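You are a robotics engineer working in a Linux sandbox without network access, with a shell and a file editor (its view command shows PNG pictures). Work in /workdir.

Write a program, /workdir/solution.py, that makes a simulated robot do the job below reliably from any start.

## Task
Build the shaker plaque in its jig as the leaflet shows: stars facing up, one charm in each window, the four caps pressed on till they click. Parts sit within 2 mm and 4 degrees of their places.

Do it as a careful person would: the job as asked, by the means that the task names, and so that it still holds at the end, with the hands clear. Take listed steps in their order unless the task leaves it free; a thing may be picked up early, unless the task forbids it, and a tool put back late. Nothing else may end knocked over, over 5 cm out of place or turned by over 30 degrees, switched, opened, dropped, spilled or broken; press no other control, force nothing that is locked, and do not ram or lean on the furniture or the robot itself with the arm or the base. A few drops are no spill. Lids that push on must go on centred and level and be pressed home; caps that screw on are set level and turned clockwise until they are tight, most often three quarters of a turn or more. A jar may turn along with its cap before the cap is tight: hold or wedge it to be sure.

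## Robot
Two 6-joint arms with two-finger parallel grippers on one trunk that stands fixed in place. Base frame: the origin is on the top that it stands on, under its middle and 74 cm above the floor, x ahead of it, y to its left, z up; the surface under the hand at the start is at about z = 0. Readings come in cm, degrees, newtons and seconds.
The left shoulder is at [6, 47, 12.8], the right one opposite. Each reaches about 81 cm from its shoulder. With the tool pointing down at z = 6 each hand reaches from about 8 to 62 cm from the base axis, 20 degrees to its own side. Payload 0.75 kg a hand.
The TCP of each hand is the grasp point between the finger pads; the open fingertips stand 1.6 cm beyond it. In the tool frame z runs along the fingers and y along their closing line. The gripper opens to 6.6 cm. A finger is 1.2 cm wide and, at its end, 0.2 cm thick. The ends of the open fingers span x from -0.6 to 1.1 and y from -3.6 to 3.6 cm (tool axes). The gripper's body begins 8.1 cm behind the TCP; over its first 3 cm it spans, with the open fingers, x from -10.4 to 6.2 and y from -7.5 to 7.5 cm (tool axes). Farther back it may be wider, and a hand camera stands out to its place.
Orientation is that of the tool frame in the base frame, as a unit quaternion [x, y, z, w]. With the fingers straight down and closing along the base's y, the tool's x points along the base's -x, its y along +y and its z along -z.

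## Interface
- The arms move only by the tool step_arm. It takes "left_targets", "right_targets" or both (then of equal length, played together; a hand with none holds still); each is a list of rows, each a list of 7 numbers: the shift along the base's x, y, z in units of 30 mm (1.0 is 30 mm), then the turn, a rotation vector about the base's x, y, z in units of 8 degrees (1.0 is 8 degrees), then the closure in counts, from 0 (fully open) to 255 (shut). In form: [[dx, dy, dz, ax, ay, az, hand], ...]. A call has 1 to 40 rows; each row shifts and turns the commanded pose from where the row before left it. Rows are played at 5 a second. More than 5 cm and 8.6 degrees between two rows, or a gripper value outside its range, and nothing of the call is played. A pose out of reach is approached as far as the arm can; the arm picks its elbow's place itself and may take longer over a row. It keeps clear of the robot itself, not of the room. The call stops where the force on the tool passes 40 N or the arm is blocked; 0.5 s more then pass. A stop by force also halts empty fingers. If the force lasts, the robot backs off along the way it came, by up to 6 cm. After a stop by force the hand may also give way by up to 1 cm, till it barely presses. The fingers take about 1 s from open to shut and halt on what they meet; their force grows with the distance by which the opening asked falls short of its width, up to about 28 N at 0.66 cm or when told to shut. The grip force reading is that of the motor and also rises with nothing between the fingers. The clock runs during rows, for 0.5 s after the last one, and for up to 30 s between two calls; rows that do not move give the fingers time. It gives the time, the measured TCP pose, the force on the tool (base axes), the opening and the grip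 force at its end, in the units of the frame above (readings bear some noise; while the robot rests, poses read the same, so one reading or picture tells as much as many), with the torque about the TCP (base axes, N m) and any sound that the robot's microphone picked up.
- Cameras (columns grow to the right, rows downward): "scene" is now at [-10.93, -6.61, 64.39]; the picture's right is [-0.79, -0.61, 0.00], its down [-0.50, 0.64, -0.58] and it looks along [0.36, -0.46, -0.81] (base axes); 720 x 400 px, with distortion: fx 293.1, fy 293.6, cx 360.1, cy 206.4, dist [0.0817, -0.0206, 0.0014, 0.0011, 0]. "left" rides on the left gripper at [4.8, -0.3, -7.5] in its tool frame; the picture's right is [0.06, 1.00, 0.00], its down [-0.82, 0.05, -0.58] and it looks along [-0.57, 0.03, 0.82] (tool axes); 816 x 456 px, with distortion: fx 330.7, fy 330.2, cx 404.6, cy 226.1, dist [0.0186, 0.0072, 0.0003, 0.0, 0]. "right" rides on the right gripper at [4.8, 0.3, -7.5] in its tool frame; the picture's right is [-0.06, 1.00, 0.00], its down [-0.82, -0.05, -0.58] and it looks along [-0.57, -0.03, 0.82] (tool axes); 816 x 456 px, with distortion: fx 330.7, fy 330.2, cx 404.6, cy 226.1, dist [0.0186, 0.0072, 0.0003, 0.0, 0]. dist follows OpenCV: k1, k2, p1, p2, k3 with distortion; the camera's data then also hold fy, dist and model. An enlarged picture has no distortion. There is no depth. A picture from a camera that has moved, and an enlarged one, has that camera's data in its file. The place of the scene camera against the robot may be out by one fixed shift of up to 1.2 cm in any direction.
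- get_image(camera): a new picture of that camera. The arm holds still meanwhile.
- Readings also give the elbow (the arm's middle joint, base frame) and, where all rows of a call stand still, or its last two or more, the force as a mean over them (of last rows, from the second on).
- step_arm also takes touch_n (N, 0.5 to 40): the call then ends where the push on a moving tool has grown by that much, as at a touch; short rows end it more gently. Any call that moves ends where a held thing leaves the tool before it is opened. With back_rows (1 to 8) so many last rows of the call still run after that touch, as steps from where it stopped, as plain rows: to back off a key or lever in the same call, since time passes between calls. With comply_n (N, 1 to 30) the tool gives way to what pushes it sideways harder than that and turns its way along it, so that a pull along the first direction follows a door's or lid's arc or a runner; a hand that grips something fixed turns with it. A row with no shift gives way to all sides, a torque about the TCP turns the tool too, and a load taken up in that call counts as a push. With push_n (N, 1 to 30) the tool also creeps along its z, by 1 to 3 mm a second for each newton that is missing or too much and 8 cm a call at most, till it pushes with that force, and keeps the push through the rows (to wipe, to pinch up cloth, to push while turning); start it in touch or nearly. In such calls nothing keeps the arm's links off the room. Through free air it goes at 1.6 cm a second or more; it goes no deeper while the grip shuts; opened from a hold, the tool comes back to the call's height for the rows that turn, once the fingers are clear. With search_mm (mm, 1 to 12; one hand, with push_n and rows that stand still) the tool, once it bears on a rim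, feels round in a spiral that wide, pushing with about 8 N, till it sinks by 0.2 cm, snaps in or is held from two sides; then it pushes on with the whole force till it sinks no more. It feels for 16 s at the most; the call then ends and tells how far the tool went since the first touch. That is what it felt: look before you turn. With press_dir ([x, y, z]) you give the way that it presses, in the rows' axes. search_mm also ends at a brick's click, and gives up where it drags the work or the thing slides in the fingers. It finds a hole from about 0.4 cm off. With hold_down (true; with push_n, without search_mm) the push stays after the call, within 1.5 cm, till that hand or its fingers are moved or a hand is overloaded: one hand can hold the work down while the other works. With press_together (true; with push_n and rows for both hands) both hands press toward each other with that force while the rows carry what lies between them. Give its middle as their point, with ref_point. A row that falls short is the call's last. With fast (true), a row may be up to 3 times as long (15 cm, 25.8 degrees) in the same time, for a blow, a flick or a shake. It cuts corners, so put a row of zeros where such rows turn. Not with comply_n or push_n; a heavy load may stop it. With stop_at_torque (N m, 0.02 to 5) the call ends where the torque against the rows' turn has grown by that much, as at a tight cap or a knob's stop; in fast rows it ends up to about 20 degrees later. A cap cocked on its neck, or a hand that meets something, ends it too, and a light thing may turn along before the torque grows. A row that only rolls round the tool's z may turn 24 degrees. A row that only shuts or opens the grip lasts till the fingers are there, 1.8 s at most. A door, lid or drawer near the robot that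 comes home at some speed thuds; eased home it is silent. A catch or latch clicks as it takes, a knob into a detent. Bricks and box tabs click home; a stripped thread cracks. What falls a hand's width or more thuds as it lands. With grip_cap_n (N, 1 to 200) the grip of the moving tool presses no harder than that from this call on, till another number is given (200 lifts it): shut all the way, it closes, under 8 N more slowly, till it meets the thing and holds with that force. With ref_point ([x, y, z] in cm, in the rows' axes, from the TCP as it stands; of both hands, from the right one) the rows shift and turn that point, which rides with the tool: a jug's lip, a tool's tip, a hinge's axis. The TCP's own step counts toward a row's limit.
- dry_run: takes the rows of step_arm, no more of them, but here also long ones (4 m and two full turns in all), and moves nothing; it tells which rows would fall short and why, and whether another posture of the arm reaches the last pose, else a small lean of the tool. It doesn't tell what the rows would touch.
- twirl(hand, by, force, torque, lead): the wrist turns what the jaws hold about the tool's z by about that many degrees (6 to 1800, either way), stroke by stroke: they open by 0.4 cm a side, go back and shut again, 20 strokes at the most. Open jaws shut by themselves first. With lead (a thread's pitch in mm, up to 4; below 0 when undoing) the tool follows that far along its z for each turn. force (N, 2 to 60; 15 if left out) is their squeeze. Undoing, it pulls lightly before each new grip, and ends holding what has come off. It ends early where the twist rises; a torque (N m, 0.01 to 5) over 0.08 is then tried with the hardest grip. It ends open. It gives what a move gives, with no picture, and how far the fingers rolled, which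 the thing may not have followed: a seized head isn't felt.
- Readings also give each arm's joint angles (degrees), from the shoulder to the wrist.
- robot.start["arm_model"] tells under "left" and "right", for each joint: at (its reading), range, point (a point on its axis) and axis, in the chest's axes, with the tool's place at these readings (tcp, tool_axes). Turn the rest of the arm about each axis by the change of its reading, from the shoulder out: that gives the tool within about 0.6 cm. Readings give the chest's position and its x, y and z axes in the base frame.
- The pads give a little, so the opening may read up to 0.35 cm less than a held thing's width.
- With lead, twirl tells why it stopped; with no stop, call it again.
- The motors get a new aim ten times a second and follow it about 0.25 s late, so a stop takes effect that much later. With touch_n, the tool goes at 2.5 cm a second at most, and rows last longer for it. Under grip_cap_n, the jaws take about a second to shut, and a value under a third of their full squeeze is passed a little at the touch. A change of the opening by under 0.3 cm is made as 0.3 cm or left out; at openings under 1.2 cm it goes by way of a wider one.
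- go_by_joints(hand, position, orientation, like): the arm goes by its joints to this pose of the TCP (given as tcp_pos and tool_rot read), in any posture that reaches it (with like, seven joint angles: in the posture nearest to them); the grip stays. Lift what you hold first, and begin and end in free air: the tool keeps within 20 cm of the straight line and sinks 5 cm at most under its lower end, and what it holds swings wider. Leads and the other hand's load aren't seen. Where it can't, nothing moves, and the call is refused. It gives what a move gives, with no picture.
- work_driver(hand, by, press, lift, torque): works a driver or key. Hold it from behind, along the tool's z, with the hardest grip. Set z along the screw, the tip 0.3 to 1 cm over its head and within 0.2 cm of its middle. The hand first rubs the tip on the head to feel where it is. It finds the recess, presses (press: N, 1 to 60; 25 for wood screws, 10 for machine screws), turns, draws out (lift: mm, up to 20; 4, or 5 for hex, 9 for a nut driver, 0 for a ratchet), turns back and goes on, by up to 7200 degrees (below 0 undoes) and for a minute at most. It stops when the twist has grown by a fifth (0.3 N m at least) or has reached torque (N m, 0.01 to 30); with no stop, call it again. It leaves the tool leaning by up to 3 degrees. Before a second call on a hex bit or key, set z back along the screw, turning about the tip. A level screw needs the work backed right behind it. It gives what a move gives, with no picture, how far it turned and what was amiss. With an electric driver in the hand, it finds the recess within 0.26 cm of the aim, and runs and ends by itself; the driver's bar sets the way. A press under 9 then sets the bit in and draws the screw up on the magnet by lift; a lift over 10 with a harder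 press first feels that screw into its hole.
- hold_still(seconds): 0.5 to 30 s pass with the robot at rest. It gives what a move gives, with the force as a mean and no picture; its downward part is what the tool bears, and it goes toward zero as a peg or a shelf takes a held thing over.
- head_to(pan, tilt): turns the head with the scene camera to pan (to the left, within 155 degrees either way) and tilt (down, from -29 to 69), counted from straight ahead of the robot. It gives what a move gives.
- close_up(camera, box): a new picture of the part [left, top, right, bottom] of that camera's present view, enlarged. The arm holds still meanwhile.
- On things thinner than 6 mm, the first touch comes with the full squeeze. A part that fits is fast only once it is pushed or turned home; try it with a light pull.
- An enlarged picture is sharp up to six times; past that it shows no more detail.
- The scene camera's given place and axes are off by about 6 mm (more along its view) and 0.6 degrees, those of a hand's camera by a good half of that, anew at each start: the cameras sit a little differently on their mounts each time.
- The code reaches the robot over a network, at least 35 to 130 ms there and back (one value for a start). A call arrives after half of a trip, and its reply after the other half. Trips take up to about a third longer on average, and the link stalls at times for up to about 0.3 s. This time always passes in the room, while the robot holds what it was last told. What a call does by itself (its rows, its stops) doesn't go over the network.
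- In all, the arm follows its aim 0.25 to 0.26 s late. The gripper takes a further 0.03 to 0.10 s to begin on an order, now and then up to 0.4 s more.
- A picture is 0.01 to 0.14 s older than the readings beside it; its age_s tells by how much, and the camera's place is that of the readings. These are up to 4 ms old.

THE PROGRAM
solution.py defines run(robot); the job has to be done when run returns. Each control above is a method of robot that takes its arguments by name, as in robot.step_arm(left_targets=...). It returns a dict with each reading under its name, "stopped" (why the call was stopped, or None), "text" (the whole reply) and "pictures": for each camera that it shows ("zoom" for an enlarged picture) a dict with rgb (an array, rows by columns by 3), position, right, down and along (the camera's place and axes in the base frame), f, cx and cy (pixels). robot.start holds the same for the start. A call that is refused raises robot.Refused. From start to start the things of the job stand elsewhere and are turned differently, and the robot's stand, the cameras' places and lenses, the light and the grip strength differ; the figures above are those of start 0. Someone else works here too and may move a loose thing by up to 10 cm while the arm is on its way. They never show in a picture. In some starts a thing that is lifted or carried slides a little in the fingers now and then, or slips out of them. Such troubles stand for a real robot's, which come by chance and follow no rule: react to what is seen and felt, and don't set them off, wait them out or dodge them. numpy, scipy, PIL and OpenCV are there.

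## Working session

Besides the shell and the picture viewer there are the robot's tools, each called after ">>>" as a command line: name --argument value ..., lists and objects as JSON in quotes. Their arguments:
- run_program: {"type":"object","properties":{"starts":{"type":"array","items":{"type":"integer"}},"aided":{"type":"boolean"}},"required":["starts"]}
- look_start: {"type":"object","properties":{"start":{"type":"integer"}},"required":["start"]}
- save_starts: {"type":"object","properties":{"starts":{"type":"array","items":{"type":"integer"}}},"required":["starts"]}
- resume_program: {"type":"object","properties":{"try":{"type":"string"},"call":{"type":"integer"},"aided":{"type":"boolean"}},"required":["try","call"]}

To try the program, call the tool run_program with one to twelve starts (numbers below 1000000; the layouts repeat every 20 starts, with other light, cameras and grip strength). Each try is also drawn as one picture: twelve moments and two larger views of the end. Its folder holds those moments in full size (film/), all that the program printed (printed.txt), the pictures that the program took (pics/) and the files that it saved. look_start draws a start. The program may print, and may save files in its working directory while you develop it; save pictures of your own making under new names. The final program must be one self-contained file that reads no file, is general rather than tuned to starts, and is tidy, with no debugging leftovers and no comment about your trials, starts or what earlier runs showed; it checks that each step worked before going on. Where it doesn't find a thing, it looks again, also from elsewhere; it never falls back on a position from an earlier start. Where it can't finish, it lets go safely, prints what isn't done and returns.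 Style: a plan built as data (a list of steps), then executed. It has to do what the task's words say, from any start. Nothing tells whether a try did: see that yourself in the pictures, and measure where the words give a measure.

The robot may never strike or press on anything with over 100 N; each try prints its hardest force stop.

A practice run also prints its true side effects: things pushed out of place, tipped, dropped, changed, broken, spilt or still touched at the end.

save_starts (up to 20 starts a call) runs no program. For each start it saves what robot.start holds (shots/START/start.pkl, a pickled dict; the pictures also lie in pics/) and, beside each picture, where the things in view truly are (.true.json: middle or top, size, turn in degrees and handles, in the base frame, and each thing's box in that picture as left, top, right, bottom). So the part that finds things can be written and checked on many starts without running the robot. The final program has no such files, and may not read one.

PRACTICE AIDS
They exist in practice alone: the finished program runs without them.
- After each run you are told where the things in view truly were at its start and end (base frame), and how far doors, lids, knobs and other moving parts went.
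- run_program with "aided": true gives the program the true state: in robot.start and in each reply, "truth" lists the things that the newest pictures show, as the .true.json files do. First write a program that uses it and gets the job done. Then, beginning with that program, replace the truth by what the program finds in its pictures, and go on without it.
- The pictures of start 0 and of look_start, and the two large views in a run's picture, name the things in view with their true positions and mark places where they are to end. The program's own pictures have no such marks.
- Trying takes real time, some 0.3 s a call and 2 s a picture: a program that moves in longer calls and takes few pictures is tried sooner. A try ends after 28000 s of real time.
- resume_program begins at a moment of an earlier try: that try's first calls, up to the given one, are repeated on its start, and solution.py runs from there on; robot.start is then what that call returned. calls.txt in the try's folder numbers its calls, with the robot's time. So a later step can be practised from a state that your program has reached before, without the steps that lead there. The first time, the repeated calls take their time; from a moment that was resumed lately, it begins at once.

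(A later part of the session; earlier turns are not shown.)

>>> run_program --starts '[1113,1114,1115,1116]' --aided true

```text
start 1113: the program ran to its end; ended at 524 s after 334 calls; force stops 0; side effects: none; picture: runs/048_start1113/film.png
truly, at the start (base frame, cm): starry backing board middle [38.6, -22.7, 1.6], turned -90.0 degrees; thick spacer frame middle [20.9, -43.7, 1.9], turned -90.0 degrees; clear pane middle [29.4, -44.4, 1.6], turned -87.0 degrees; teal front frame middle [38.9, -44.2, 1.6], turned -90.0 degrees; yellow star charm middle [24.3, 1.5, 0.5], turned -22.0 degrees; red heart charm middle [19.1, -3.0, 0.5], turned -106.0 degrees; pink disc charm middle [16.6, -15.8, 0.5], turned -89.0 degrees; brass press cap middle [37.1, -33.3, 0.7], turned 19.0 degrees; brass press cap middle [19.8, -25.5, 0.7], turned 140.0 degrees; brass press cap middle [18.1, 1.7, 0.7], turned 7.0 degrees; brass press cap middle [33.5, -4.4, 0.7], turned -43.0 degrees; keeper bar middle [38.9, 49.8, 0.5], turned -90.0 degrees; orange dotty washi roll middle [29.9, 44.3, 0.8], turned 127.0 degrees; green dotty washi roll middle [21.9, 44.3, 0.8], turned -159.0 degrees; washi stand leaflet middle [58.3, 29.8, 13.3], turned -90.0 degrees; iron stand base middle [28.9, 29.8, 5.1], turned -90.0 degrees
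truly, at the end (base frame, cm): starry backing board middle [27.8, -23.3, 2.2], turned -90.0 degrees; thick spacer frame middle [27.8, -23.3, 2.8], turned -90.0 degrees; clear pane middle [29.4, -44.4, 1.6], turned -87.0 degrees; teal front frame middle [38.9, -44.2, 1.6], turned -90.0 degrees; yellow star charm middle [27.9, -19.2, 2.8], turned -18.0 degrees; red heart charm middle [27.8, -23.3, 2.8], turned -90.0 degrees; pink disc charm middle [27.9, -27.4, 2.8], turned -96.0 degrees; brass press cap middle [37.1, -33.3, 0.7], turned 19.0 degrees; brass press cap middle [19.8, -25.5, 0.7], turned 140.0 degrees; brass press cap middle [18.1, 1.7, 0.7], turned 7.0 degrees; brass press cap middle [33.5, -4.4, 0.7], turned -43.0 degrees; keeper bar middle [38.9, 49.8, 0.5], turned -90.0 degrees; orange dotty washi roll middle [29.9, 44.3, 0.8], turned 127.0 degrees; teal dotty washi roll middle [29.9, 52.3, 0.8], turned -122.0 degrees; green dotty washi roll middle [21.9, 44.3, 0.8], turned -159.0 degrees; washi stand leaflet middle [58.3, 29.8, 13.3], turned -90.0 degrees
Setback: the arm stopped: stopped in row 7 (right hand): the held thing left the tool; the commanded pose is now the measured one
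Setback: the arm stopped: stopped in row 4 (right hand): the held thing left the tool; the commanded pose is now the measured one
The plaque is built.

start 1114: the program ran to its end; ended at 487 s after 296 calls; force stops 0; side effects: none; picture: runs/048_start1114/film.png
truly, at the start (base frame, cm): starry backing board middle [38.9, -23.2, 1.6], turned -90.0 degrees; thick spacer frame middle [20.9, -43.8, 1.9], turned -90.0 degrees; clear pane middle [30.3, -44.0, 1.6], turned -95.0 degrees; teal front frame middle [38.9, -43.8, 1.6], turned -90.0 degrees; yellow star charm middle [33.9, -10.3, 0.5], turned 132.0 degrees; red heart charm middle [23.8, -4.7, 0.5], turned -108.0 degrees; pink disc charm middle [19.6, -16.8, 0.5], turned -37.0 degrees; brass press cap middle [10.5, -27.0, 0.7], turned 127.0 degrees; brass press cap middle [12.3, 0.5, 0.7], turned -33.0 degrees; brass press cap middle [3.9, -12.3, 0.7], turned -140.0 degrees; brass press cap middle [11.2, -22.0, 0.7], turned -40.0 degrees; yellow dotty washi roll middle [29.9, 7.2, 0.8], turned 164.0 degrees; red dotty washi roll middle [21.9, 7.2, 0.8], turned 90.0 degrees; shaker plaque leaflet middle [53.5, -37.7, 13.3], turned -88.0 degrees; thumb nut middle [38.9, 10.8, 0.7], turned 90.0 degrees; blue dotty washi roll middle [29.9, 15.2, 0.8], turned -85.0 degrees
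truly, at the end (base frame, cm): starry backing board middle [27.8, -23.2, 2.2], turned -90.0 degrees; thick spacer frame middle [27.8, -23.3, 2.8], turned -90.0 degrees; clear pane middle [30.3, -44.0, 1.6], turned -95.0 degrees; teal front frame middle [38.9, -43.8, 1.6], turned -90.0 degrees; yellow star charm middle [27.7, -19.3, 2.8], turned 126.0 degrees; red heart charm middle [27.7, -23.3, 2.8], turned -90.0 degrees; pink disc charm middle [27.7, -27.4, 2.8], turned -37.0 degrees; brass press cap middle [10.5, -27.0, 0.7], turned 127.0 degrees; brass press cap middle [12.3, 0.5, 0.7], turned -33.0 degrees; brass press cap middle [3.9, -12.3, 0.7], turned -140.0 degrees; brass press cap middle [11.2, -22.0, 0.7], turned -40.0 degrees; shaker plaque leaflet middle [53.5, -37.7, 13.3], turned -88.0 degrees; plaque back middle [27.8, -23.3, 2.8], turned -90.0 degrees; washi stand leaflet middle [58.3, 29.8, 13.3], turned -90.0 degrees
Setback: the heart charm is not where it should be
The plaque is built.

start 1115: the program ran to its end; ended at 432 s after 273 calls; force stops 0; side effects: none; picture: runs/048_start1115/film.png
truly, at the start (base frame, cm): starry backing board middle [38.9, -23.2, 1.6], turned -90.0 degrees; thick spacer frame middle [20.9, -43.7, 1.9], turned -90.0 degrees; clear pane middle [30.0, -43.1, 1.6], turned -83.0 degrees; teal front frame middle [38.5, -44.2, 1.6], turned -92.0 degrees; yellow star charm middle [36.4, -1.9, 0.5], turned -44.0 degrees; red heart charm middle [14.9, -14.0, 0.5], turned -111.0 degrees; pink disc charm middle [30.6, -8.8, 0.5], turned 6.0 degrees; brass press cap middle [39.9, -10.0, 0.7], turned 43.0 degrees; brass press cap middle [16.9, -18.7, 0.7], turned 5.0 degrees; brass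 press cap middle [26.9, -2.5, 0.7], turned -133.0 degrees; brass press cap middle [44.0, -28.2, 0.7], turned 37.0 degrees; yellow dotty washi roll middle [29.9, 7.3, 0.8], turned 164.0 degrees; red dotty washi roll middle [21.9, 7.3, 0.8], turned 90.0 degrees; thumb nut middle [38.9, 10.8, 0.7], turned 90.0 degrees; blue dotty washi roll middle [29.9, 15.3, 0.8], turned -85.0 degrees; pink dotty washi roll middle [21.9, 15.3, 0.8], turned -11.0 degrees
truly, at the end (base frame, cm): starry backing board middle [27.8, -23.4, 2.2], turned -90.0 degrees; thick spacer frame middle [27.8, -23.4, 2.8], turned -90.0 degrees; clear pane middle [30.0, -43.1, 1.6], turned -83.0 degrees; teal front frame middle [38.5, -44.2, 1.6], turned -92.0 degrees; yellow star charm middle [27.9, -19.2, 2.8], turned -18.0 degrees; red heart charm middle [27.7, -23.3, 2.8], turned -90.0 degrees; pink disc charm middle [27.7, -27.4, 2.8], turned 5.0 degrees; brass press cap middle [39.9, -10.0, 0.7], turned 43.0 degrees; brass press cap middle [16.9, -18.7, 0.7], turned 5.0 degrees; brass press cap middle [26.9, -2.5, 0.7], turned -133.0 degrees; brass press cap middle [44.0, -28.2, 0.7], turned 37.0 degrees; plaque back middle [27.8, -23.3, 2.8], turned -90.0 degrees; washi stand leaflet middle [58.3, 29.8, 13.3], turned -90.0 degrees; shaker plaque leaflet middle [58.0, -28.5, 13.3], turned -90.0 degrees
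The plaque is built.

start 1116: the program ran to its end; ended at 475 s after 302 calls; force stops 0; side effects: none; picture: runs/048_start1116/film.png
truly, at the start (base frame, cm): starry backing board middle [38.9, -23.2, 1.6], turned -90.0 degrees; thick spacer frame middle [20.9, -43.8, 1.9], turned -90.0 degrees; clear pane middle [29.6, -44.1, 1.6], turned -93.0 degrees; teal front frame middle [38.9, -43.8, 1.6], turned -90.0 degrees; yellow star charm middle [6.6, -17.7, 0.5], turned 141.0 degrees; red heart charm middle [20.5, -13.1, 0.5], turned -84.0 degrees; pink disc charm middle [34.8, -0.6, 0.5], turned -67.0 degrees; brass press cap middle [35.6, -12.0, 0.7], turned -136.0 degrees; brass press cap middle [32.8, -32.1, 0.7], turned 71.0 degrees; brass press cap middle [6.7, -12.6, 0.7], turned 145.0 degrees; brass press cap middle [17.4, -18.5, 0.7], turned 66.0 degrees; keeper bar middle [38.9, 49.7, 0.5], turned -90.0 degrees; washi stand leaflet middle [58.3, 29.8, 13.3], turned -90.0 degrees; iron stand base middle [28.9, 29.7, 5.1], turned -90.0 degrees; wooden spindle middle [39.9, 20.8, 3.7], turned 90.0 degrees; plaque back middle [27.9, -23.2, 2.8], turned -90.0 degrees
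truly, at the end (base frame, cm): starry backing board middle [27.8, -23.4, 2.2], turned -90.0 degrees; thick spacer frame middle [27.8, -23.4, 2.8], turned -90.0 degrees; clear pane middle [29.6, -44.1, 1.6], turned -93.0 degrees; teal front frame middle [38.9, -43.8, 1.6], turned -90.0 degrees; yellow star charm middle [27.6, -19.5, 2.8], turned 126.0 degrees; red heart charm middle [27.7, -23.3, 2.8], turned -90.0 degrees; pink disc charm middle [27.8, -27.3, 2.8], turned -67.0 degrees; brass press cap middle [35.6, -12.0, 0.7], turned -136.0 degrees; brass press cap middle [32.8, -32.1, 0.7], turned 71.0 degrees; brass press cap middle [6.7, -12.6, 0.7], turned 145.0 degrees; brass press cap middle [17.4, -18.5, 0.7], turned 66.0 degrees; keeper bar middle [38.9, 49.7, 0.5], turned -90.0 degrees; orange dotty washi roll middle [29.9, 44.3, 0.8], turned 127.0 degrees; teal dotty washi roll middle [29.9, 52.2, 0.8], turned -122.0 degrees; green dotty washi roll middle [21.9, 44.3, 0.8], turned -159.0 degrees; washi stand leaflet middle [58.3, 29.8, 13.3], turned -90.0 degrees
Setback: the arm stopped: stopped in row 9 (right hand): the held thing left the tool; the commanded pose is now the measured one
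The plaque is built.
```

```bash
cd /workdir && for r in 048_start1113 048_start1114 048_start1115 048_start1116; do echo "#### $r"; grep -nE "ASKEW|placed|shut|SETBACK|hook|at window|laid|centred|check|posts" runs/$r/notes.txt | cut -c1-200 | head -50; done
```

```text
#### 048_start1113
21:25 41s posts [0.97 0.91] [-0.01 -0.03  0.02  0.17  0.19  0.    0.   -0.01  0.  ]
28:36 60s shut 4.90 32.20 [-0.07 -0.01 -0.19 -0.3   0.2  -0.13]
36:50 79s centred [ 0.01  0.07  0.46 -0.02  0.05  0.54] [0.9 0.7 0.7]
38:55 88s laid [ 0.04 -0.   -0.01 -0.19  0.17  0.37]
40:59 92s posts [0.99 0.88] [-0.07 -0.02 -0.01  0.1  -0.1   0.09 -0.05 -0.02  0.35]
47:69 112s shut 4.68 31.90 [-0.1  -0.01 -0.07 -0.25  0.    0.2 ]
55:86 132s centred [ 0.05  0.07  0.23  0.07 -0.13  0.09] [0.7 0.3 1.5]
57:91 140s laid [ 0.06 -0.09 -0.06  0.1   0.1   0.17]
67:105 163s shut 2.20 26.90 [ 0.03 -0.05 -0.06 -0.19 -0.16  0.19]
74:118 183s at window [-0.21 -0.07  0.49 -0.08  0.33  0.06] [-1.4 -2.2  0.4]
77:124 194s at window [ 0.02  0.01  0.52  0.05 -0.04 -0.04] [-1.9 -1.1  0. ]
80:129 200s placed [-0.01 -0.01  0.04  0.06  0.11  0.03] (array([ 28. , -19.1,   2.8]), {'tilt': 0})
89:143 220s shut 1.94 32.50 [ 0.02 -0.05 -0.04 -0.08 -0.09 -0.03]
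90:144 223s ASKEW heart charm [ -0.2   -0.21  -0.     0.05  -0.05 -27.46]
96:155 237s at window [ 0.07  0.08  0.68  0.35 -0.27 -0.01] [-0.4 -0.6  0.6]
99:160 246s at window [-0.01 -0.03  0.58  0.16  0.26  0.21] [-0.7 -1.3 -0.2]
102:165 253s placed [ -0.19  -0.24   0.04   0.16   0.09 -27.15] (array([ 27.8, -23.5,   2.8]), {'tilt': 0})
103:165 253s hook 50 [-0.59 -0.7   0.86] [0.2  0.24 0.  ] [ 27.05 -23.64   3.05  27.63 -22.94   3.47]
115:182 287s placed [  0.04   0.08   0.02   0.18   0.12 -27.24] (array([ 28. , -23.2,   2.8]), {'tilt': 0})
121:192 305s shut 1.94 32.50 [-0.04 -0.02 -0.04 -0.29 -0.07 -0.23]
123:195 310s SETBACK the arm stopped: stopped in row 7 (right hand): the held thing left the tool; the commanded pose is now the measured one
128:202 316s placed [-0.11  0.09  0.02  0.09  0.1  -3.19] (array([ 27.7, -23.2,   2.8]), {'tilt': 0})
135:213 336s shut 1.94 32.20 [-0.06 -0.   -0.02  0.02  0.21 -0.23]
137:214 337s SETBACK the arm stopped: stopped in row 4 (right hand): the held thing left the tool; the commanded pose is now the measured one
142:221 344s placed [ 0.24 -0.1   0.03  0.07  0.09 -0.33] (array([ 28.1, -23.4,   2.8]), {'tilt': 0})
143:221 344s hook 130 [ 0.84 -1.    0.87] [-0.15  0.18  0.  ] [ 29.13 -23.88   3.03  28.55 -23.19   3.46]
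152:235 372s placed [ 0.16 -0.05  0.03 -0.07  0.15 -0.92] (array([ 28. , -23.3,   2.8]), {'tilt': 0})
153:235 372s hook 135 [ 0.92 -0.92  0.87] [-0.11  0.11  0.  ] [ 29.14 -23.7    3.03  28.5  -23.06   3.45]
168:256 406s placed [-0.19  0.21  0.01 -0.07  0.15 -0.29] (array([ 27.6, -23. ,   2.8]), {'tilt': 0})
169:256 406s hook 310 [-0.46  0.55  0.89] [ 0.18 -0.21  0.  ] [ 27.62 -22.24   3.43  27.04 -21.55   3.01]
184:277 444s placed [-0.02  0.02  0.02 -0.07  0.09 -0.2 ] (array([ 27.8, -23.3,   2.8]), {'tilt': 0})
199:307 490s shut 2.16 32.60 [-0.03  0.06 -0.05  0.06  0.16 -0.05]
200:308 492s ASKEW disc charm [ 0.08  0.02  0.   -0.04  0.04 23.4 ]
206:319 506s at window [ 0.01 -0.02  0.64  0.23  0.01 -0.1 ] [-1.4 -1.  -0.2]
209:324 512s placed [ 0.06 -0.04 -0.06  0.1   0.1  -0.  ] (array([ 27.9, -27.4,   2.8]), {'tilt': 0})
210:324 512s ===== 8 check_charms t 511.90
213:327 515s check [ 0.05 -0.01  0.02  0.04  0.1   0.01] [ 0.02 -0.2 ]
217:330 516s check [-0.01  0.03  0.01  0.07  0.11 -0.18] [-0.06 -0.15]
221:333 518s check [ 0.05 -0.04 -0.05  0.05  0.12  0.54] [-0.04 -0.22]
#### 048_start1114
21:26 52s posts [0.98 0.95] [-0.05 -0.   -0.    0.13  0.1   0.11  0.   -0.    0.01]
28:37 72s shut 4.90 32.50 [-0.1  -0.05 -0.13 -0.17  0.15 -0.17]
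36:51 90s centred [ 0.08  0.1   0.57 -0.38  0.31 -0.33] [-0.3  0.3  0.8]
38:56 99s laid [ 0.02  0.07  0.01 -0.1   0.13 -0.45]
40:60 104s posts [1.   0.83] [-0.03  0.02  0.02  0.13 -0.03  0.1   0.   -0.04 -0.22]
47:71 125s shut 4.69 26.60 [-0.07  0.01 -0.05 -0.16  0.46 -0.11]
56:90 151s centred [ 0.03  0.06  0.33  0.22 -0.12 -0.11] [-0.2 -0.4  1.3]
58:95 159s laid [-0.01  0.01 -0.07  0.03  0.13 -0.2 ]
68:110 183s shut 2.18 30.20 [-0.03 -0.06 -0.16 -0.21 -0.07 -0.08]
75:123 202s at window [ 0.08  0.07  0.66  0.04 -0.05 -0.15] [-0.1 -1.6 -0.3]
80:130 219s at window [ 0.03  0.01  0.62 -0.1  -0.09 -0.08] [0.7 0.4 0.6]
83:135 225s placed [ 0.04 -0.02  0.05  0.02  0.14  0.78] (array([ 27.9, -19.3,   2.8]), {'tilt': 0})
88:142 232s SETBACK the heart charm is not where it should be
100:164 269s shut 1.94 33.00 [ 0.1   0.05 -0.    0.41 -0.31  0.17]
101:165 272s ASKEW heart charm [ 0.13  0.15  0.   -0.04  0.01 17.53]
111:180 299s at window [-0.03  0.01  0.55  0.03 -0.03 -0.31] [-1.1 -1.1  0.7]
114:185 306s placed [ 0.08  0.15  0.03  0.01  0.15 17.31] (array([ 28. , -23.1,   2.8]), {'tilt': 0})
123:197 332s shut 1.94 32.90 [-0.05 -0.02 -0.1  -0.47  0.19  0.1 ]
130:211 352s at window [ 0.02 -0.01  0.57  0.22 -0.12  0.17] [ 0.4 -1.   0.1]
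133:216 358s placed [ 0.02 -0.04  0.04  0.08  0.14  0.17] (array([ 27.9, -23.3,   2.8]), {'tilt': 0})
142:229 377s shut 2.18 29.20 [-0.    0.05  0.02  0.12  0.21  0.16]
143:230 380s ASKEW disc charm [ 0.09 -0.13  0.   -0.02  0.01 10.01]
151:244 401s at window [-0.05 -0.01  0.46 -0.05  0.36  0.32] [ 0.  -1.6 -0.4]
156:251 418s at window [-0.02 -0.05  0.5  -0.09 -0.05 -0.1 ] [-0.3 -0.1  0.4]
159:256 424s placed [ 0.06 -0.2  -0.06  0.1   0.12 -0.  ] (array([ 27.9, -27.5,   2.8]), {'tilt': 0})
167:268 451s shut 2.18 32.20 [-0.   -0.02 -0.12  0.06 -0.15 -0.21]
173:281 466s at window [-0.04 -0.01  0.39  0.07  0.05 -0.35] [-0.4 -0.2  0.6]
176:286 473s placed [-0.09 -0.01 -0.05  0.07  0.14 -0.  ] (array([ 27.7, -27.4,   2.8]), {'tilt': 0})
177:286 473s ===== 8 check_charms t 472.70
180:289 476s check [0.06 0.07 0.02 0.05 0.12 0.3 ] [-0.04 -0.01]
184:292 478s check [-0.03  0.05  0.03  0.06  0.14 -0.02] [-0.12 -0.02]
188:295 480s check [-0.07 -0.01 -0.05  0.07  0.15 -0.06] [-0.17 -0.08]
#### 048_start1115
21:26 50s posts [0.97 0.96] [ 0.    0.    0.01  0.24  0.28  0.02  0.01 -0.01 -0.  ]
28:36 68s shut 4.90 24.40 [-0.08  0.08 -0.1   0.05 -0.11 -0.05]
36:50 87s centred [ 0.07  0.01  0.5  -0.14  0.15 -0.21] [ 0.9 -0.2  0.3]
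38:55 95s laid [ 0.11  0.02 -0.05 -0.28  0.24 -0.31]
40:59 99s posts [0.99 0.87] [-0.04  0.04  0.    0.09  0.03  0.08  0.03  0.02 -0.2 ]
47:69 119s shut 4.68 26.00 [-0.08 -0.02 -0.06  0.12  0.57  0.25]
55:86 140s centred [ 0.02  0.1   0.16 -0.37 -0.32  0.01] [0.1 1.7 0.9]
57:91 147s laid [-0.01  0.07 -0.06 -0.03  0.09  0.06]
67:106 171s shut 2.18 25.00 [-0.03 -0.01 -0.17 -0.01 -0.08 -0.25]
75:121 195s at window [-0.04  0.05  0.73  0.25  0.01 -0.12] [ 0.1 -1.8  1. ]
78:126 201s placed [ 0.01  0.09  0.02 -0.04  0.1   0.2 ] (array([ 28. , -19. ,   2.8]), {'tilt': 0})
87:139 220s shut 1.96 24.50 [ 0.01 -0.13 -0.   -0.2   0.07 -0.08]
88:140 223s ASKEW heart charm [  0.07   0.12   0.     0.02   0.01 -13.54]
95:153 240s at window [ 0.04 -0.03  0.67  0.03 -0.18  0.07] [0.7 0.3 0.9]
98:158 247s placed [  0.11   0.05   0.04   0.02   0.1  -13.42] (array([ 28. , -23.2,   2.8]), {'tilt': 0})
106:169 269s shut 1.96 26.60 [-0.09 -0.12 -0.04 -0.5   0.25  0.05]
112:182 284s at window [ 0.02  0.05  0.49  0.04 -0.13 -0.12] [-0.4 -0.7  1.2]
115:187 290s placed [-0.01  0.08  0.02 -0.05  0.1  -0.1 ] (array([ 27.9, -23.1,   2.8]), {'tilt': 0})
124:200 310s shut 2.18 24.70 [-0.04 -0.05 -0.14 -0.16  0.1   0.03]
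125:201 312s ASKEW disc charm [  0.19  -0.09   0.     0.04   0.02 -27.97]
132:213 329s at window [-0.09 -0.1   0.69 -0.1   0.09 -0.2 ] [-1.2 -0.1  0.1]
135:219 340s at window [-0.09 -0.08  0.58 -0.2   0.55  0.05] [-0.2 -1.8  0.2]
138:225 350s at window [-0.07 -0.07  0.68 -0.04  0.47 -0.05] [-0.8 -0.6  0.8]
141:230 357s placed [ 0.19 -0.2  -0.05  0.01  0.11 -0.  ] (array([ 28. , -27.4,   2.8]), {'tilt': 0})
152:245 394s shut 2.18 25.70 [-0.03  0.03 -0.13 -0.1   0.16  0.34]
158:258 409s at window [0.03 0.01 0.49 0.02 0.18 0.17] [ 0.1 -0.3  0.8]
161:263 415s placed [-0.08 -0.04 -0.05 -0.02  0.09  0.  ] (array([ 27.7, -27.4,   2.8]), {'tilt': 0})
162:263 415s ===== 8 check_charms t 414.90
165:266 422s check [ 0.05  0.09  0.02 -0.11  0.11  0.17] [-0.17 -0.05]
169:269 424s check [-0.03  0.1   0.01 -0.07  0.11 -0.1 ] [-0.25 -0.04]
173:272 426s check [-0.1  -0.   -0.05 -0.07  0.12 -0.07] [-0.31 -0.14]
#### 048_start1116
21:25 42s posts [0.97 0.93] [-0.04 -0.03  0.01 -0.12  0.1  -0.01  0.01 -0.   -0.  ]
28:36 61s shut 4.86 32.30 [-0.03 -0.07 -0.15 -0.06  0.05  0.09]
30:37 64s SETBACK the arm stopped: stopped in row 9 (right hand): the held thing left the tool; the commanded pose is now the measured one
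32:44 71s posts [0.96 0.96] [-0.01 -0.02  0.02 -0.12  0.12  0.    0.01 -0.   -0.  ]
39:55 92s shut 4.86 32.70 [-0.   -0.01 -0.12  0.01 -0.03 -0.31]
48:70 115s centred [ 0.08  0.08  0.48 -0.13 -0.02 -0.07] [ 0.9 -0.1  0.4]
50:75 123s laid [ 0.12 -0.03 -0.03 -0.12 -0.12 -0.42]
52:79 128s posts [0.99 0.88] [-0.04 -0.04  0.01  0.09 -0.25  0.05 -0.02  0.05  0.  ]
59:89 147s shut 4.67 33.10 [ 0.03  0.02 -0.05  0.21 -0.01  0.06]
69:108 174s centred [ 0.03  0.09  0.18  0.03 -0.01 -0.07] [-0.2  0.6  0.4]
71:113 182s laid [ 0.05  0.03 -0.06  0.25  0.09 -0.14]
80:126 202s shut 2.18 32.30 [-0.03  0.05 -0.04 -0.04 -0.07  0.18]
86:138 219s at window [-0.07 -0.09  0.6  -0.01  0.19 -0.12] [-1.5 -2.2  0.2]
89:144 229s at window [ 0.03  0.05  0.61 -0.01  0.06 -0.1 ] [-1.4 -0.8 -0.3]
92:149 235s placed [-0.04 -0.04  0.08  0.21  0.09 -0.02] (array([ 27.9, -19.3,   2.8]), {'tilt': 0})
101:162 254s shut 1.95 33.10 [-0.02 -0.06 -0.07 -0.32  0.01 -0.35]
102:163 257s ASKEW heart charm [ 0.04 -0.19  0.   -0.03  0.08 18.39]
108:174 270s at window [ 0.03  0.02  0.72 -0.29 -0.24  0.02] [ 0.9 -0.3  1.3]
111:179 276s placed [ 0.08 -0.18  0.02  0.17  0.12 18.61] (array([ 28.1, -23.4,   2.8]), {'tilt': 0})
117:189 292s shut 1.92 33.50 [-0.05 -0.01 -0.09 -0.05  0.35 -0.09]
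124:203 311s at window [-0.08 -0.1   0.37 -0.17  0.3   0.1 ] [-0.7 -1.5  0.5]
128:210 325s at window [-0.01  0.06  0.55 -0.05 -0.2  -0.13] [0.4 0.1 0.8]
131:215 331s placed [-0.05  0.05  0.02  0.18  0.08 -0.06] (array([ 27.8, -23.2,   2.8]), {'tilt': 0})
140:229 353s shut 2.18 32.20 [-0.08 -0.13 -0.4  -0.3   0.27  0.01]
141:230 355s ASKEW disc charm [ 0.18 -0.11  0.   -0.04  0.1  23.03]
148:243 374s at window [ 0.05  0.07  1.09  0.41 -0.29  0.03] [-0.2  0.3  0.9]
151:248 383s at window [-0.08 -0.03  1.    0.3   0.16  0.13] [-0.9 -0.7  0.4]
154:253 389s placed [ 0.13 -0.19 -0.07  0.26  0.09 -0.  ] (array([ 28. , -27.5,   2.8]), {'tilt': 0})
166:269 429s shut 2.18 32.70 [ 0.05  0.03  0.04  0.09 -0.15  0.1 ]
173:282 446s at window [ 0.03  0.08  0.42  0.33  0.04 -0.12] [-0.4 -0.9  0.6]
176:287 455s at window [ 0.02  0.05  0.42  0.15  0.01 -0.12] [0.4 0.2 1. ]
179:292 462s placed [-0.01  0.09 -0.08  0.23  0.06 -0.  ] (array([ 27.8, -27.3,   2.8]), {'tilt': 0})
180:292 462s ===== 8 check_charms t 461.60
183:295 465s check [-0.12 -0.01  0.04  0.17  0.05  0.  ] [-0.21 -0.21]
187:298 467s check [-0.14  0.08  0.02  0.22  0.09 -0.26] [-0.25 -0.14]
191:301 469s check [ 0.02  0.09 -0.05  0.21  0.1   0.16] [-0.09 -0.13]
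```

```bash
cd /workdir && rm -rf work/src_049 && cp -r src work/src_049 && ./final.sh && cp solution.py work/final_049.py && grep -nE "print\(|open\(|import |#" solution.py | cut -c1-150
```

```text
1927 lines
used once: []
7:import re
8:from dataclasses import dataclass
9:from itertools import product
11:import cv2
12:import numpy as np
13:from scipy.optimize import least_squares
14:from scipy.spatial.transform import Rotation
21:# ---------------------------------------------------------------- poses
107:# ---------------------------------------------------------------- shapes
108:# An edge sample is a row of a point, the edge's direction, a direction into the thing,
109:# and the change of log colour that is expected on the way in (zeros where any will do).
183:    symmetry: float             # the least turn that leaves it looking the same; 0 if round
184:    hue: float                  # direction of its (red - green, blue - green) log colour
185:    change: tuple               # log colour step from the table onto it
187:    profile: tuple = ()         # (radius, z) rings, for a body of revolution
188:    plain_walls: bool = False   # its walls lack the colour of its top
295:# The hand's frame has the tool's axes and its origin midway between the ends of the fingers.
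315:# ---------------------------------------------------------------- pictures
389:# ---------------------------------------------------------------- fitting shapes to edges
425:    scale: float    # pixels per cm
448:    agreement: np.ndarray   # for each body, the share of its samples that lie on an edge
509:# ---------------------------------------------------------------- finding parts by colour
622:# ---------------------------------------------------------------- the head camera's survey
679:# ---------------------------------------------------------------- the arm
681:JOINTS = [0, 1, 3, 4, 5, 6]     # waist, shoulder, elbow, forearm roll, wrist pitch, wrist roll
688:STIFFNESS = np.array([43, 265, 227, 10, 37, 10])      # N m per radian
690:ELBOW_ROOM = 5.5        # how far the elbow may lean out to the side, where the wall is
740:        self.errors = np.zeros(18)      # pose of the arm's foot, joint offsets, pose of the camera
745:        self.nudge = np.zeros(6)        # a correction that the next row takes along
761:    # -- the calibrated model
819:    # -- moving
991:    # -- looking
1022:# ---------------------------------------------------------------- the plaque in its jig
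1024:CHARMS = {STAR: -4, HEART: 0, DISC: 4}      # where each one's window is along the plaque
1025:SPINS_ON_EDGE = {STAR: (0,), HEART: (180, 47, -47), DISC: (0,)}     # at which each one can stand on its edge
1027:SIDES = [np.array([(x, y, 0) for x in np.arange(-4.5, 4.6, 0.5)]) for y in (-2.05, 2.05)]     # solid in every layer
1167:# ---------------------------------------------------------------- grips
1173:    hand: np.ndarray    # the hand's pose in the part's axes
1175:    slack: float = 0.35     # how much narrower the part may turn out to be
1176:    play: float = 1.6       # how much wider than the part the fingers open
1177:    leeway: float = 0.1     # how far the hand may be off
1228:        if part is not CAP and yaw % 180 == 90:     # by its faces, a charm comes out of a window
1291:    held: np.ndarray        # its pose in the hand's frame
1295:# ---------------------------------------------------------------- the job
1300:CALIBRATION_POSES = (   # where the fingertips are from the jig's middle; the hand's yaw and lean
1308:CAP_AIMS = ((-0.07, 0), (-0.17, 0), (-0.08, 0.1), (-0.08, -0.1), (0.04, 0))    # along and across the arm
1325:        self.leads = {}         # for each part, the places at which it may lie
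1326:        self.homes = {}         # for each part, where it was first picked up
1328:        self.failed_grips = []  # hand poses at which no part was got hold of
1331:        self.upset = False      # a step broke off, and the hand is not yet empty and clear
1333:    # -- getting ready
1368:    # -- looking at parts
1405:                return plaque.shows_pane(wide, place)   # the spacer's edges pass for the pane's
1411:            # From above, a toppled cap looks much like an upright one.
1548:    # -- handling parts
1719:    # -- the leaflet's steps
1758:        arm.move(shift(*-0.4 * miss[:2]) @ arm.goal)     # to the middle of its play; the joints overshoot
1788:            print(f"The {charm.name} lies in its window, {np.linalg.norm(miss[:2]):.1f} cm off the middle"
1888:    # -- running the plan
1900:                print(f"Setback: {trouble}")
1923:            print("Not done: " + "; ".join(name for name, *_ in PLAN[index:]) + ".")
1926:        print("The plaque is built.")
```

```bash
cd /workdir && cat src/2_vision.py
```

```text
# ---------------------------------------------------------------- pictures

def camera_pose(picture):
    axes = np.stack([picture["right"], picture["down"], picture["along"]], 1)
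    return pose(squared_up(axes), picture["position"])


class View:
    """A picture with its lens and the pose of its camera."""

    def __init__(self, picture, camera):
        self.pose = camera
        self.image = cv2.GaussianBlur(np.asarray(picture["rgb"], np.float32), (0, 0), 0.6)
        self.size = np.array(self.image.shape[1::-1])
        self.focal = np.array([picture["f"], picture.get("fy", picture["f"])])
        self.centre = np.array([picture["cx"], picture["cy"]])
        self.distortion = np.array(picture.get("dist", np.zeros(5)), float)
        self.clear = np.ones(self.image.shape[:2], np.uint8)

    @property
    def eye(self):
        return self.pose[:3, 3]

    def pixels(self, points):
        local = apply(inverse(self.pose), points)
        depth = np.maximum(local[..., 2], 0.3)
        x, y = local[..., 0] / depth, local[..., 1] / depth
        k1, k2, p1, p2, k3 = self.distortion
        r2 = np.minimum(x * x + y * y, 2.5)
        gain = 1 + r2 * (k1 + r2 * (k2 + r2 * k3))
        bent = [x * gain + 2 * p1 * x * y + p2 * (r2 + 2 * x * x),
                y * gain + 2 * p2 * x * y + p1 * (r2 + 2 * y * y)]
        return np.stack(bent, -1) * self.focal + self.centre

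    def shows(self, pixels, margin=3):
        inside = ((pixels >= margin) & (pixels < self.size - 1 - margin)).all(-1)
        index = np.round(pixels[inside]).astype(int)
        inside[inside] = self.clear[index[:, 1], index[:, 0]] > 0
        return inside

    def cover(self, points, margin=0.0):
        """Leaves out the part of the picture that the convex hull of these points takes up."""
        pixels = np.clip(self.pixels(points), -5000, 5000)
        hull = cv2.convexHull(np.round(pixels).astype(np.int32))
        cv2.fillConvexPoly(self.clear, hull, 0)
        width = round(2 * margin * self.focal[0] / np.linalg.norm(points[0] - self.eye))
        cv2.polylines(self.clear, [hull], True, 0, max(width, 1))

    def box(self, points, widest=6.0):
        """The part of the picture to enlarge so as to see these points."""
        pixels = self.pixels(points)
        low, high = np.maximum(pixels.min(0), 0), np.minimum(pixels.max(0), self.size)
        half = self.size * np.clip(((high - low) / self.size).max(), 1 / widest, 1) / 2
        middle = np.clip((low + high) / 2, half, self.size - half)
        return [int(v) for v in np.r_[middle - half, middle + half]]

    def light(self, points):
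        """The log brightness at these points."""
        column, row = np.clip(np.round(self.pixels(points)), 0, self.size - 1).astype(int).T
        return np.log(self.image[row, column, 1] + 8)

    def white(self):
        """The log colour of the grey table."""
        logs = np.log(self.image[::4, ::4][self.clear[::4, ::4] > 0] + 8)
        logs = logs[logs[:, 1] > np.percentile(logs[:, 1], 25)]
        tints = logs - logs[:, 1:2]
        grey = np.zeros(3)
        for limit in (0.25, 0.12, 0.06):
            near = np.linalg.norm(tints - grey, axis=1) < limit
            if near.sum() > 20:
                grey = np.median(tints[near], axis=0)
        return grey + np.median(logs[near, 1] if near.any() else logs[:, 1])


# ---------------------------------------------------------------- fitting shapes to edges

NO_EDGE = 1e3


def find_edges(view, pixels, normals, changes, reach):
    """For each sample, how far along its normal the three strongest fitting edges lie."""
    steps = np.arange(-reach - 4, reach + 4.01, 0.5)
    tangents = normals[:, ::-1] * (1, -1)
    profile = 0
    for side in (-1.5, -0.5, 0.5, 1.5):
        at = ((pixels + side * tangents)[:, None] + steps[:, None] * normals[:, None]).astype(np.float32)
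        profile += cv2.remap(view.image, at[..., 0], at[..., 1], cv2.INTER_LINEAR,
                             borderMode=cv2.BORDER_REPLICATE) / 4
    slope = np.linalg.norm(profile[:, 9:-5] - profile[:, 5:-9], axis=2) / 2
    tint = np.einsum("nsc,nc->ns", np.log(profile + 8), changes)
    expected = np.maximum(tint[:, 11:-5] - tint[:, 5:-11], tint[:, 16:] - tint[:, :-16] - 0.05)
    fitting = (expected > 0.012) | ~changes.any(1)[:, None]
    before, here, after = slope[:, :-2], slope[:, 1:-1], slope[:, 2:]
    peaks = np.where((here > before) & (here >= after) & (here > 1.8) & fitting, here, 0)
    peaks[peaks < 0.25 * peaks.max(1, keepdims=True)] = 0
    offsets = steps[8:-8] + 0.25 * (before - after) / np.minimum(before - 2 * here + after, -1e-6)
    best = np.argsort(-peaks, axis=1)[:, :3]
    return np.where(np.take_along_axis(peaks, best, 1) > 0, np.take_along_axis(offsets, best, 1), NO_EDGE)


@dataclass
class Match:
    """One body's edge samples in one view, and the edges found near them."""
    view: View
    body: int
    points: np.ndarray
    pixels: np.ndarray
    normals: np.ndarray
    offsets: np.ndarray
    reach: float
    scale: float    # pixels per cm


def match_edges(view, body, edges_of, T, reach):
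    edges = edges_of(apply(inverse(T), view.eye))
    pixels = view.pixels(apply(T, edges[:, :3]))
    shown = view.shows(pixels)
    edges, pixels = edges[shown], pixels[shown]
    if len(edges) == 0:
        return None
    along, inward = (view.pixels(apply(T, edges[:, :3] + 0.01 * edges[:, i:i + 3])) - pixels for i in (3, 6))
    normals = unit(along[:, ::-1] * (1, -1))
    normals *= np.where((normals * inward).sum(1) < 0, -1, 1)[:, None]
    scale = view.focal[0] / np.median(apply(inverse(view.pose) @ T, edges[:, :3])[:, 2])
    reach = float(np.clip(reach * scale, 2, 60))
    offsets = find_edges(view, pixels, normals, edges[:, 9:], reach)
    return Match(view, body, edges[:, :3], pixels, normals, offsets, reach, scale)


@dataclass
class Fit:
    values: np.ndarray
    poses: list
    agreement: np.ndarray   # for each body, the share of its samples that lie on an edge
    information: np.ndarray


def fit_edges(views, shapes, place, spread, reaches, start=None):
    """Finds the values, zero on average with this spread, at which place() puts the shapes on edges."""
    prior = np.diag(1 / np.square(spread))
    values = np.zeros(len(spread)) if start is None else np.array(start, float)
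    for reach in reaches:
        matches = [match_edges(view, body, shape, T, reach)
                   for body, (shape, T) in enumerate(zip(shapes, place(values))) for view in views]
        matches = [m for m in matches if m]
        if not matches:
            return Fit(values, place(values), np.zeros(len(shapes)), prior)

        def drift(trial):
            poses = place(trial)
            return np.concatenate([((m.view.pixels(apply(poses[m.body], m.points)) - m.pixels)
                                    * m.normals).sum(1) for m in matches])

        def each(field):
            return np.concatenate([np.full(len(m.points), getattr(m, field)) for m in matches])

        slopes = np.stack([drift(values + step) / 1e-3 for step in np.eye(len(values)) * 1e-3], 1)
        offsets = np.vstack([m.offsets for m in matches])
        change = np.zeros(len(values))
        for share in np.geomspace(0.6, 0.2, 6):
            misses = (slopes @ change)[:, None] - offsets
            miss = np.take_along_axis(misses, np.abs(misses).argmin(1)[:, None], 1)[:, 0]
            width = np.maximum(share * each("reach"), 0.6)
            weight = 1 / (1 + (miss / width) ** 2) ** 2 / (3 * width) ** 2
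            information = (slopes.T * weight) @ slopes + prior
            change -= np.linalg.solve(information, slopes.T @ (weight * miss) + prior @ (values + change))
        values = values + change
    on_edge = np.abs(miss) < np.maximum(1.0, 0.025 * each("scale"))
    counts = [each("body") == body for body in range(len(shapes))]
    agreement = np.array([on_edge[c].sum() / max(c.sum(), 25) for c in counts])
    return Fit(values, place(values), agreement, information)


def fit_pose(views, shape, guess, spread, reaches, starts=(None,)):
    """The best fit of one shape near a guessed pose; spread and starts are in the shape's axes."""
    fits = [fit_edges(views, [shape], lambda v: [guess @ twist(v)], spread, reaches, start) for start in starts]
    return max(fits, key=lambda fit: fit.agreement[0])


def shows_bore(view, face):
    """Whether a cap's face has the sharp-edged hole of its open end, rather than smooth reflections."""
    def sharpness(centre):
        rings = [apply(face, raised(circle(BORE_RADIUS + d, centre), 0)) for d in (-0.066, -0.022, 0.022, 0.066)]
        inside, across, outside = np.abs(np.diff([view.light(ring) for ring in rings], axis=0))
        return np.median(across - np.maximum(inside, outside))

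    return max(map(sharpness, [(0, 0), *circle(0.03, count=8)])) > 0.08


def lacks_bore(view, cap):
    """Whether a cap at this place would turn its open end to the camera, though the view shows no hole."""
    return unit(apply(inverse(cap), view.eye))[2] < -0.4 and not shows_bore(view, cap)


# ---------------------------------------------------------------- finding parts by colour

def ramp(values, low, high):
    return np.clip((values - low) / (high - low), 0, 1)


class Chart:
    """Views redrawn from above on a level plane, as log colours against the table's."""

    def __init__(self, views, low, high, z, scale):
        self.low, self.z, self.scale, self.eye = np.array(low, float), z, scale, views[0].eye
        xs, ys = (np.arange(a, b, 1 / scale) for a, b in zip(low, high))
        grid = np.stack([*np.meshgrid(xs, ys), np.full((len(ys), len(xs)), z)], -1)
        logs = np.zeros(grid.shape, np.float32)
        self.seen = np.zeros(grid.shape[:2], bool)
        for view in views:
            pixels = view.pixels(grid).astype(np.float32)
            shown = view.shows(pixels, 1)
            colours = np.log(cv2.remap(view.image, pixels[..., 0], pixels[..., 1], cv2.INTER_LINEAR) + 8)
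            shared, fresh = shown & self.seen, shown & ~self.seen
            white = np.median((colours - logs)[shared], axis=0) if shared.sum() > 200 else view.white()
            logs[fresh] = (colours - white)[fresh]
            self.seen |= fresh
        self.light = logs[..., 1]
        self.red, self.blue = logs[..., 0] - self.light, logs[..., 2] - self.light
        self.vividness = np.hypot(self.red, self.blue)

    def disc(self, radius):
        return cv2.getStructuringElement(cv2.MORPH_ELLIPSE, (2 * round(radius * self.scale) + 1,) * 2)

    def clutter(self):
        """A mask of all that is not bare table, which is the largest stretch of smooth grey."""
        light = cv2.GaussianBlur(self.light, (0, 0), 0.15 * self.scale)
        steps = cv2.morphologyEx(light, cv2.MORPH_GRADIENT, self.disc(0.4))
        plain = (steps < 0.07) & (self.vividness < 0.12) & self.seen
        labels = cv2.connectedComponents(plain.astype(np.uint8), connectivity=4)[1]
        return labels != 1 + np.bincount(labels.ravel(), minlength=2)[1:].argmax()

    def cells(self, points):
        return (np.asarray(points)[..., :2] - self.low) * self.scale

    def values(self, grid, points):
        """The values of a grid of cells at these points."""
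        column, row = np.clip(np.round(self.cells(points)).astype(int), 0, np.array(grid.shape[::-1]) - 1).T
        return grid[row, column]

    def fill(self, outline):
        """A mask of the cells within an outline."""
        mask = np.zeros(self.seen.shape, np.uint8)
        cv2.fillPoly(mask, [np.round(self.cells(outline) * 16).astype(np.int32)], 1, shift=4)
        return mask > 0

    def shadow(self, part, place, margin):
        """A mask of the cells in which a part shows, with a margin round it."""
        rays = apply(place, part.corners()) - self.eye
        landed = self.eye + rays * ((self.z - self.eye[2]) / rays[:, 2:])
        mask = self.fill(cv2.convexHull(landed[:, :2].astype(np.float32))[:, 0])
        return cv2.dilate(mask.astype(np.uint8), self.disc(margin)) > 0

    def likeness(self, part):
        """How much each cell has the colour of a part, from 0 to 1."""
        if part is SPACER:
            return ramp(self.light, -0.2, 0.6) * ramp(self.vividness, 0.2, 0.1)
        if part is PANE:
            return ramp(0.4 * self.blue - self.red, -0.03, 0.11) * ramp(self.vividness, 0.35, 0.2)
        off = np.abs(wrap(np.degrees(np.arctan2(self.blue, self.red)) - part.hue))
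        faint, vivid = (0.25, 0.45) if part in (STAR, FRONT) else (0.12, 0.26)
        spread = {BOARD: 25, FRONT: 20, HEART: 12, DISC: 13, STAR: 10, CAP: 11, JIG: 14}[part]
        return ramp(off, 1.6 * spread, 0.8 * spread) * ramp(self.vividness, faint, vivid)

    def coverage(self, part, place, ignore):
        """How much of a part's silhouette has its colour."""
        cells = self.shadow(part, place, 0) & self.seen
        return (self.likeness(part) * ~ignore)[cells].sum() / max(cells.sum(), (part.radius * self.scale) ** 2)

    def stencil(self, part, yaw, slant):
        """Weights that sum to 1 over a part's silhouette and to -1 over a border round it."""
        border = 0.8 if part.is_layer else 0.45
        half = int((part.radius + border + np.linalg.norm(slant)) * self.scale) + 1
        mask = np.zeros((2 * half + 1,) * 2, np.uint8)

        def draw(outline, offset, value):
            corners = (outline @ flat(0, 0, 0, yaw)[:2, :2].T + offset) * self.scale + half
            cv2.fillPoly(mask, [np.round(corners * 16).astype(np.int32)], value, shift=4)

        for share in np.linspace(0.2 if part.profile else 0, 1, 6):
            draw(part.outline * (1 - 0.45 / (part.radius * self.scale)), slant * share, 1)
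        for opening in part.openings:
            draw(opening, 0, 0)
        around = cv2.dilate(mask, self.disc(border)) - mask
        return (mask / mask.sum() - around / around.sum()).astype(np.float32)

    def find(self, part, yaws=None, count=1, ignore=None):
        """The best (score, pose) matches of a part whose top lies in the chart's plane."""
        likeness = self.likeness(part).astype(np.float32)
        seen = self.seen if ignore is None else self.seen & ~ignore
        likeness[~seen] = 0
        if yaws is None:
            yaws = np.arange(0, max(part.symmetry, 1), 3 if part.is_layer else 8)
        middle = self.low + np.array(self.seen.shape[::-1]) / (2 * self.scale)
        slant = (self.eye[:2] - middle) * part.height / (self.eye[2] - self.z + part.height)
        scores = np.array([cv2.filter2D(likeness, -1, self.stencil(part, yaw, slant),
                                        borderType=cv2.BORDER_CONSTANT) for yaw in yaws])
        best, found = scores.max(0), []
        for _ in range(count):
            row, column = np.unravel_index(best.argmax(), best.shape)
            x, y = self.low + np.array([column, row]) / self.scale
            yaw = yaws[scores[:, row, column].argmax()]
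            found.append((float(best[row, column]), flat(x, y, self.z - part.height, yaw)))
            cv2.circle(best, (int(column), int(row)), int(1.5 * min(part.radius, 2) * self.scale), -1, -1)
        return found


# ---------------------------------------------------------------- the head camera's survey

TABLE = ((-4, -66), (66, 18))
TILES = [raised(rectangle(32, 38) + (x, y), 0) for x in (12, 41) for y in (-39, -4)]
HEAD_AIM = {"pan": -27, "tilt": 60}
LEAFLET_SLOPE = 1.7


def head_views(robot):
    robot.head_to(**HEAD_AIM)
    picture = robot.get_image(camera="scene")["pictures"]["scene"]
    wide = View(picture, camera_pose(picture))
    pictures = [robot.close_up(camera="scene", box=wide.box(tile))["pictures"]["zoom"] for tile in TILES]
    return [View(picture, camera_pose(picture)) for picture in pictures]


def usual_height(part):
    """The height of a part's underside where it waits to be built in."""
    return REST_TOP if part in LAYERS else 0.0


def table_chart(views, part):
    return Chart(views, *TABLE, usual_height(part) + part.height, 4 if part.is_layer else 8)


class Room:
    """Where the jig is, where the table is bare, and where big things such as the leaflets stand."""

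    def __init__(self, views):
        self.chart = chart = Chart(views, *TABLE, 0, 4)
        found = {part: table_chart(views, part).find(part)[0] for part in (JIG, BOARD, SPACER, FRONT)}
        score, jig = found[JIG]
        if score < 0.4:
            raise Setback("the jig is not in view")
        self.jig = flat(*jig[:3, 3], wrap(yaw_of(jig) + 90, 180) - 90)
        clutter = chart.clutter()
        self.free = cv2.distanceTransform((~clutter).astype(np.uint8), cv2.DIST_L2, 5) / chart.scale
        for part, (_, place) in found.items():
            clutter &= ~chart.shadow(part, place, 1.5)
        big = cv2.morphologyEx(clutter.astype(np.uint8), cv2.MORPH_OPEN, chart.disc(6))
        inside, outside = (cv2.distanceTransform(mask, cv2.DIST_L2, 5) for mask in (big, 1 - big))
        self.depth = (inside - outside) / chart.scale

    def big_things(self, chart):
        """A mask of their cells in another chart of the whole table."""
        return cv2.resize(self.depth, chart.seen.shape[::-1]) > 0.5

    def intrusion(self, points):
        """How far these points come into the space kept for the big things, which slope like leaflets."""
        return max((self.chart.values(self.depth, points) + 1.5 - points[:, 2] / LEAFLET_SLOPE).max(), 0)

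    def spare_place(self):
        """The barest spot of the table beside the jig."""
        spots = np.array([apply(self.jig, (x, y, 0)) for x in np.arange(-20, 3.0) for y in np.arange(-13, 6.0)])
        return spots[self.chart.values(self.free, spots).argmax()]
```

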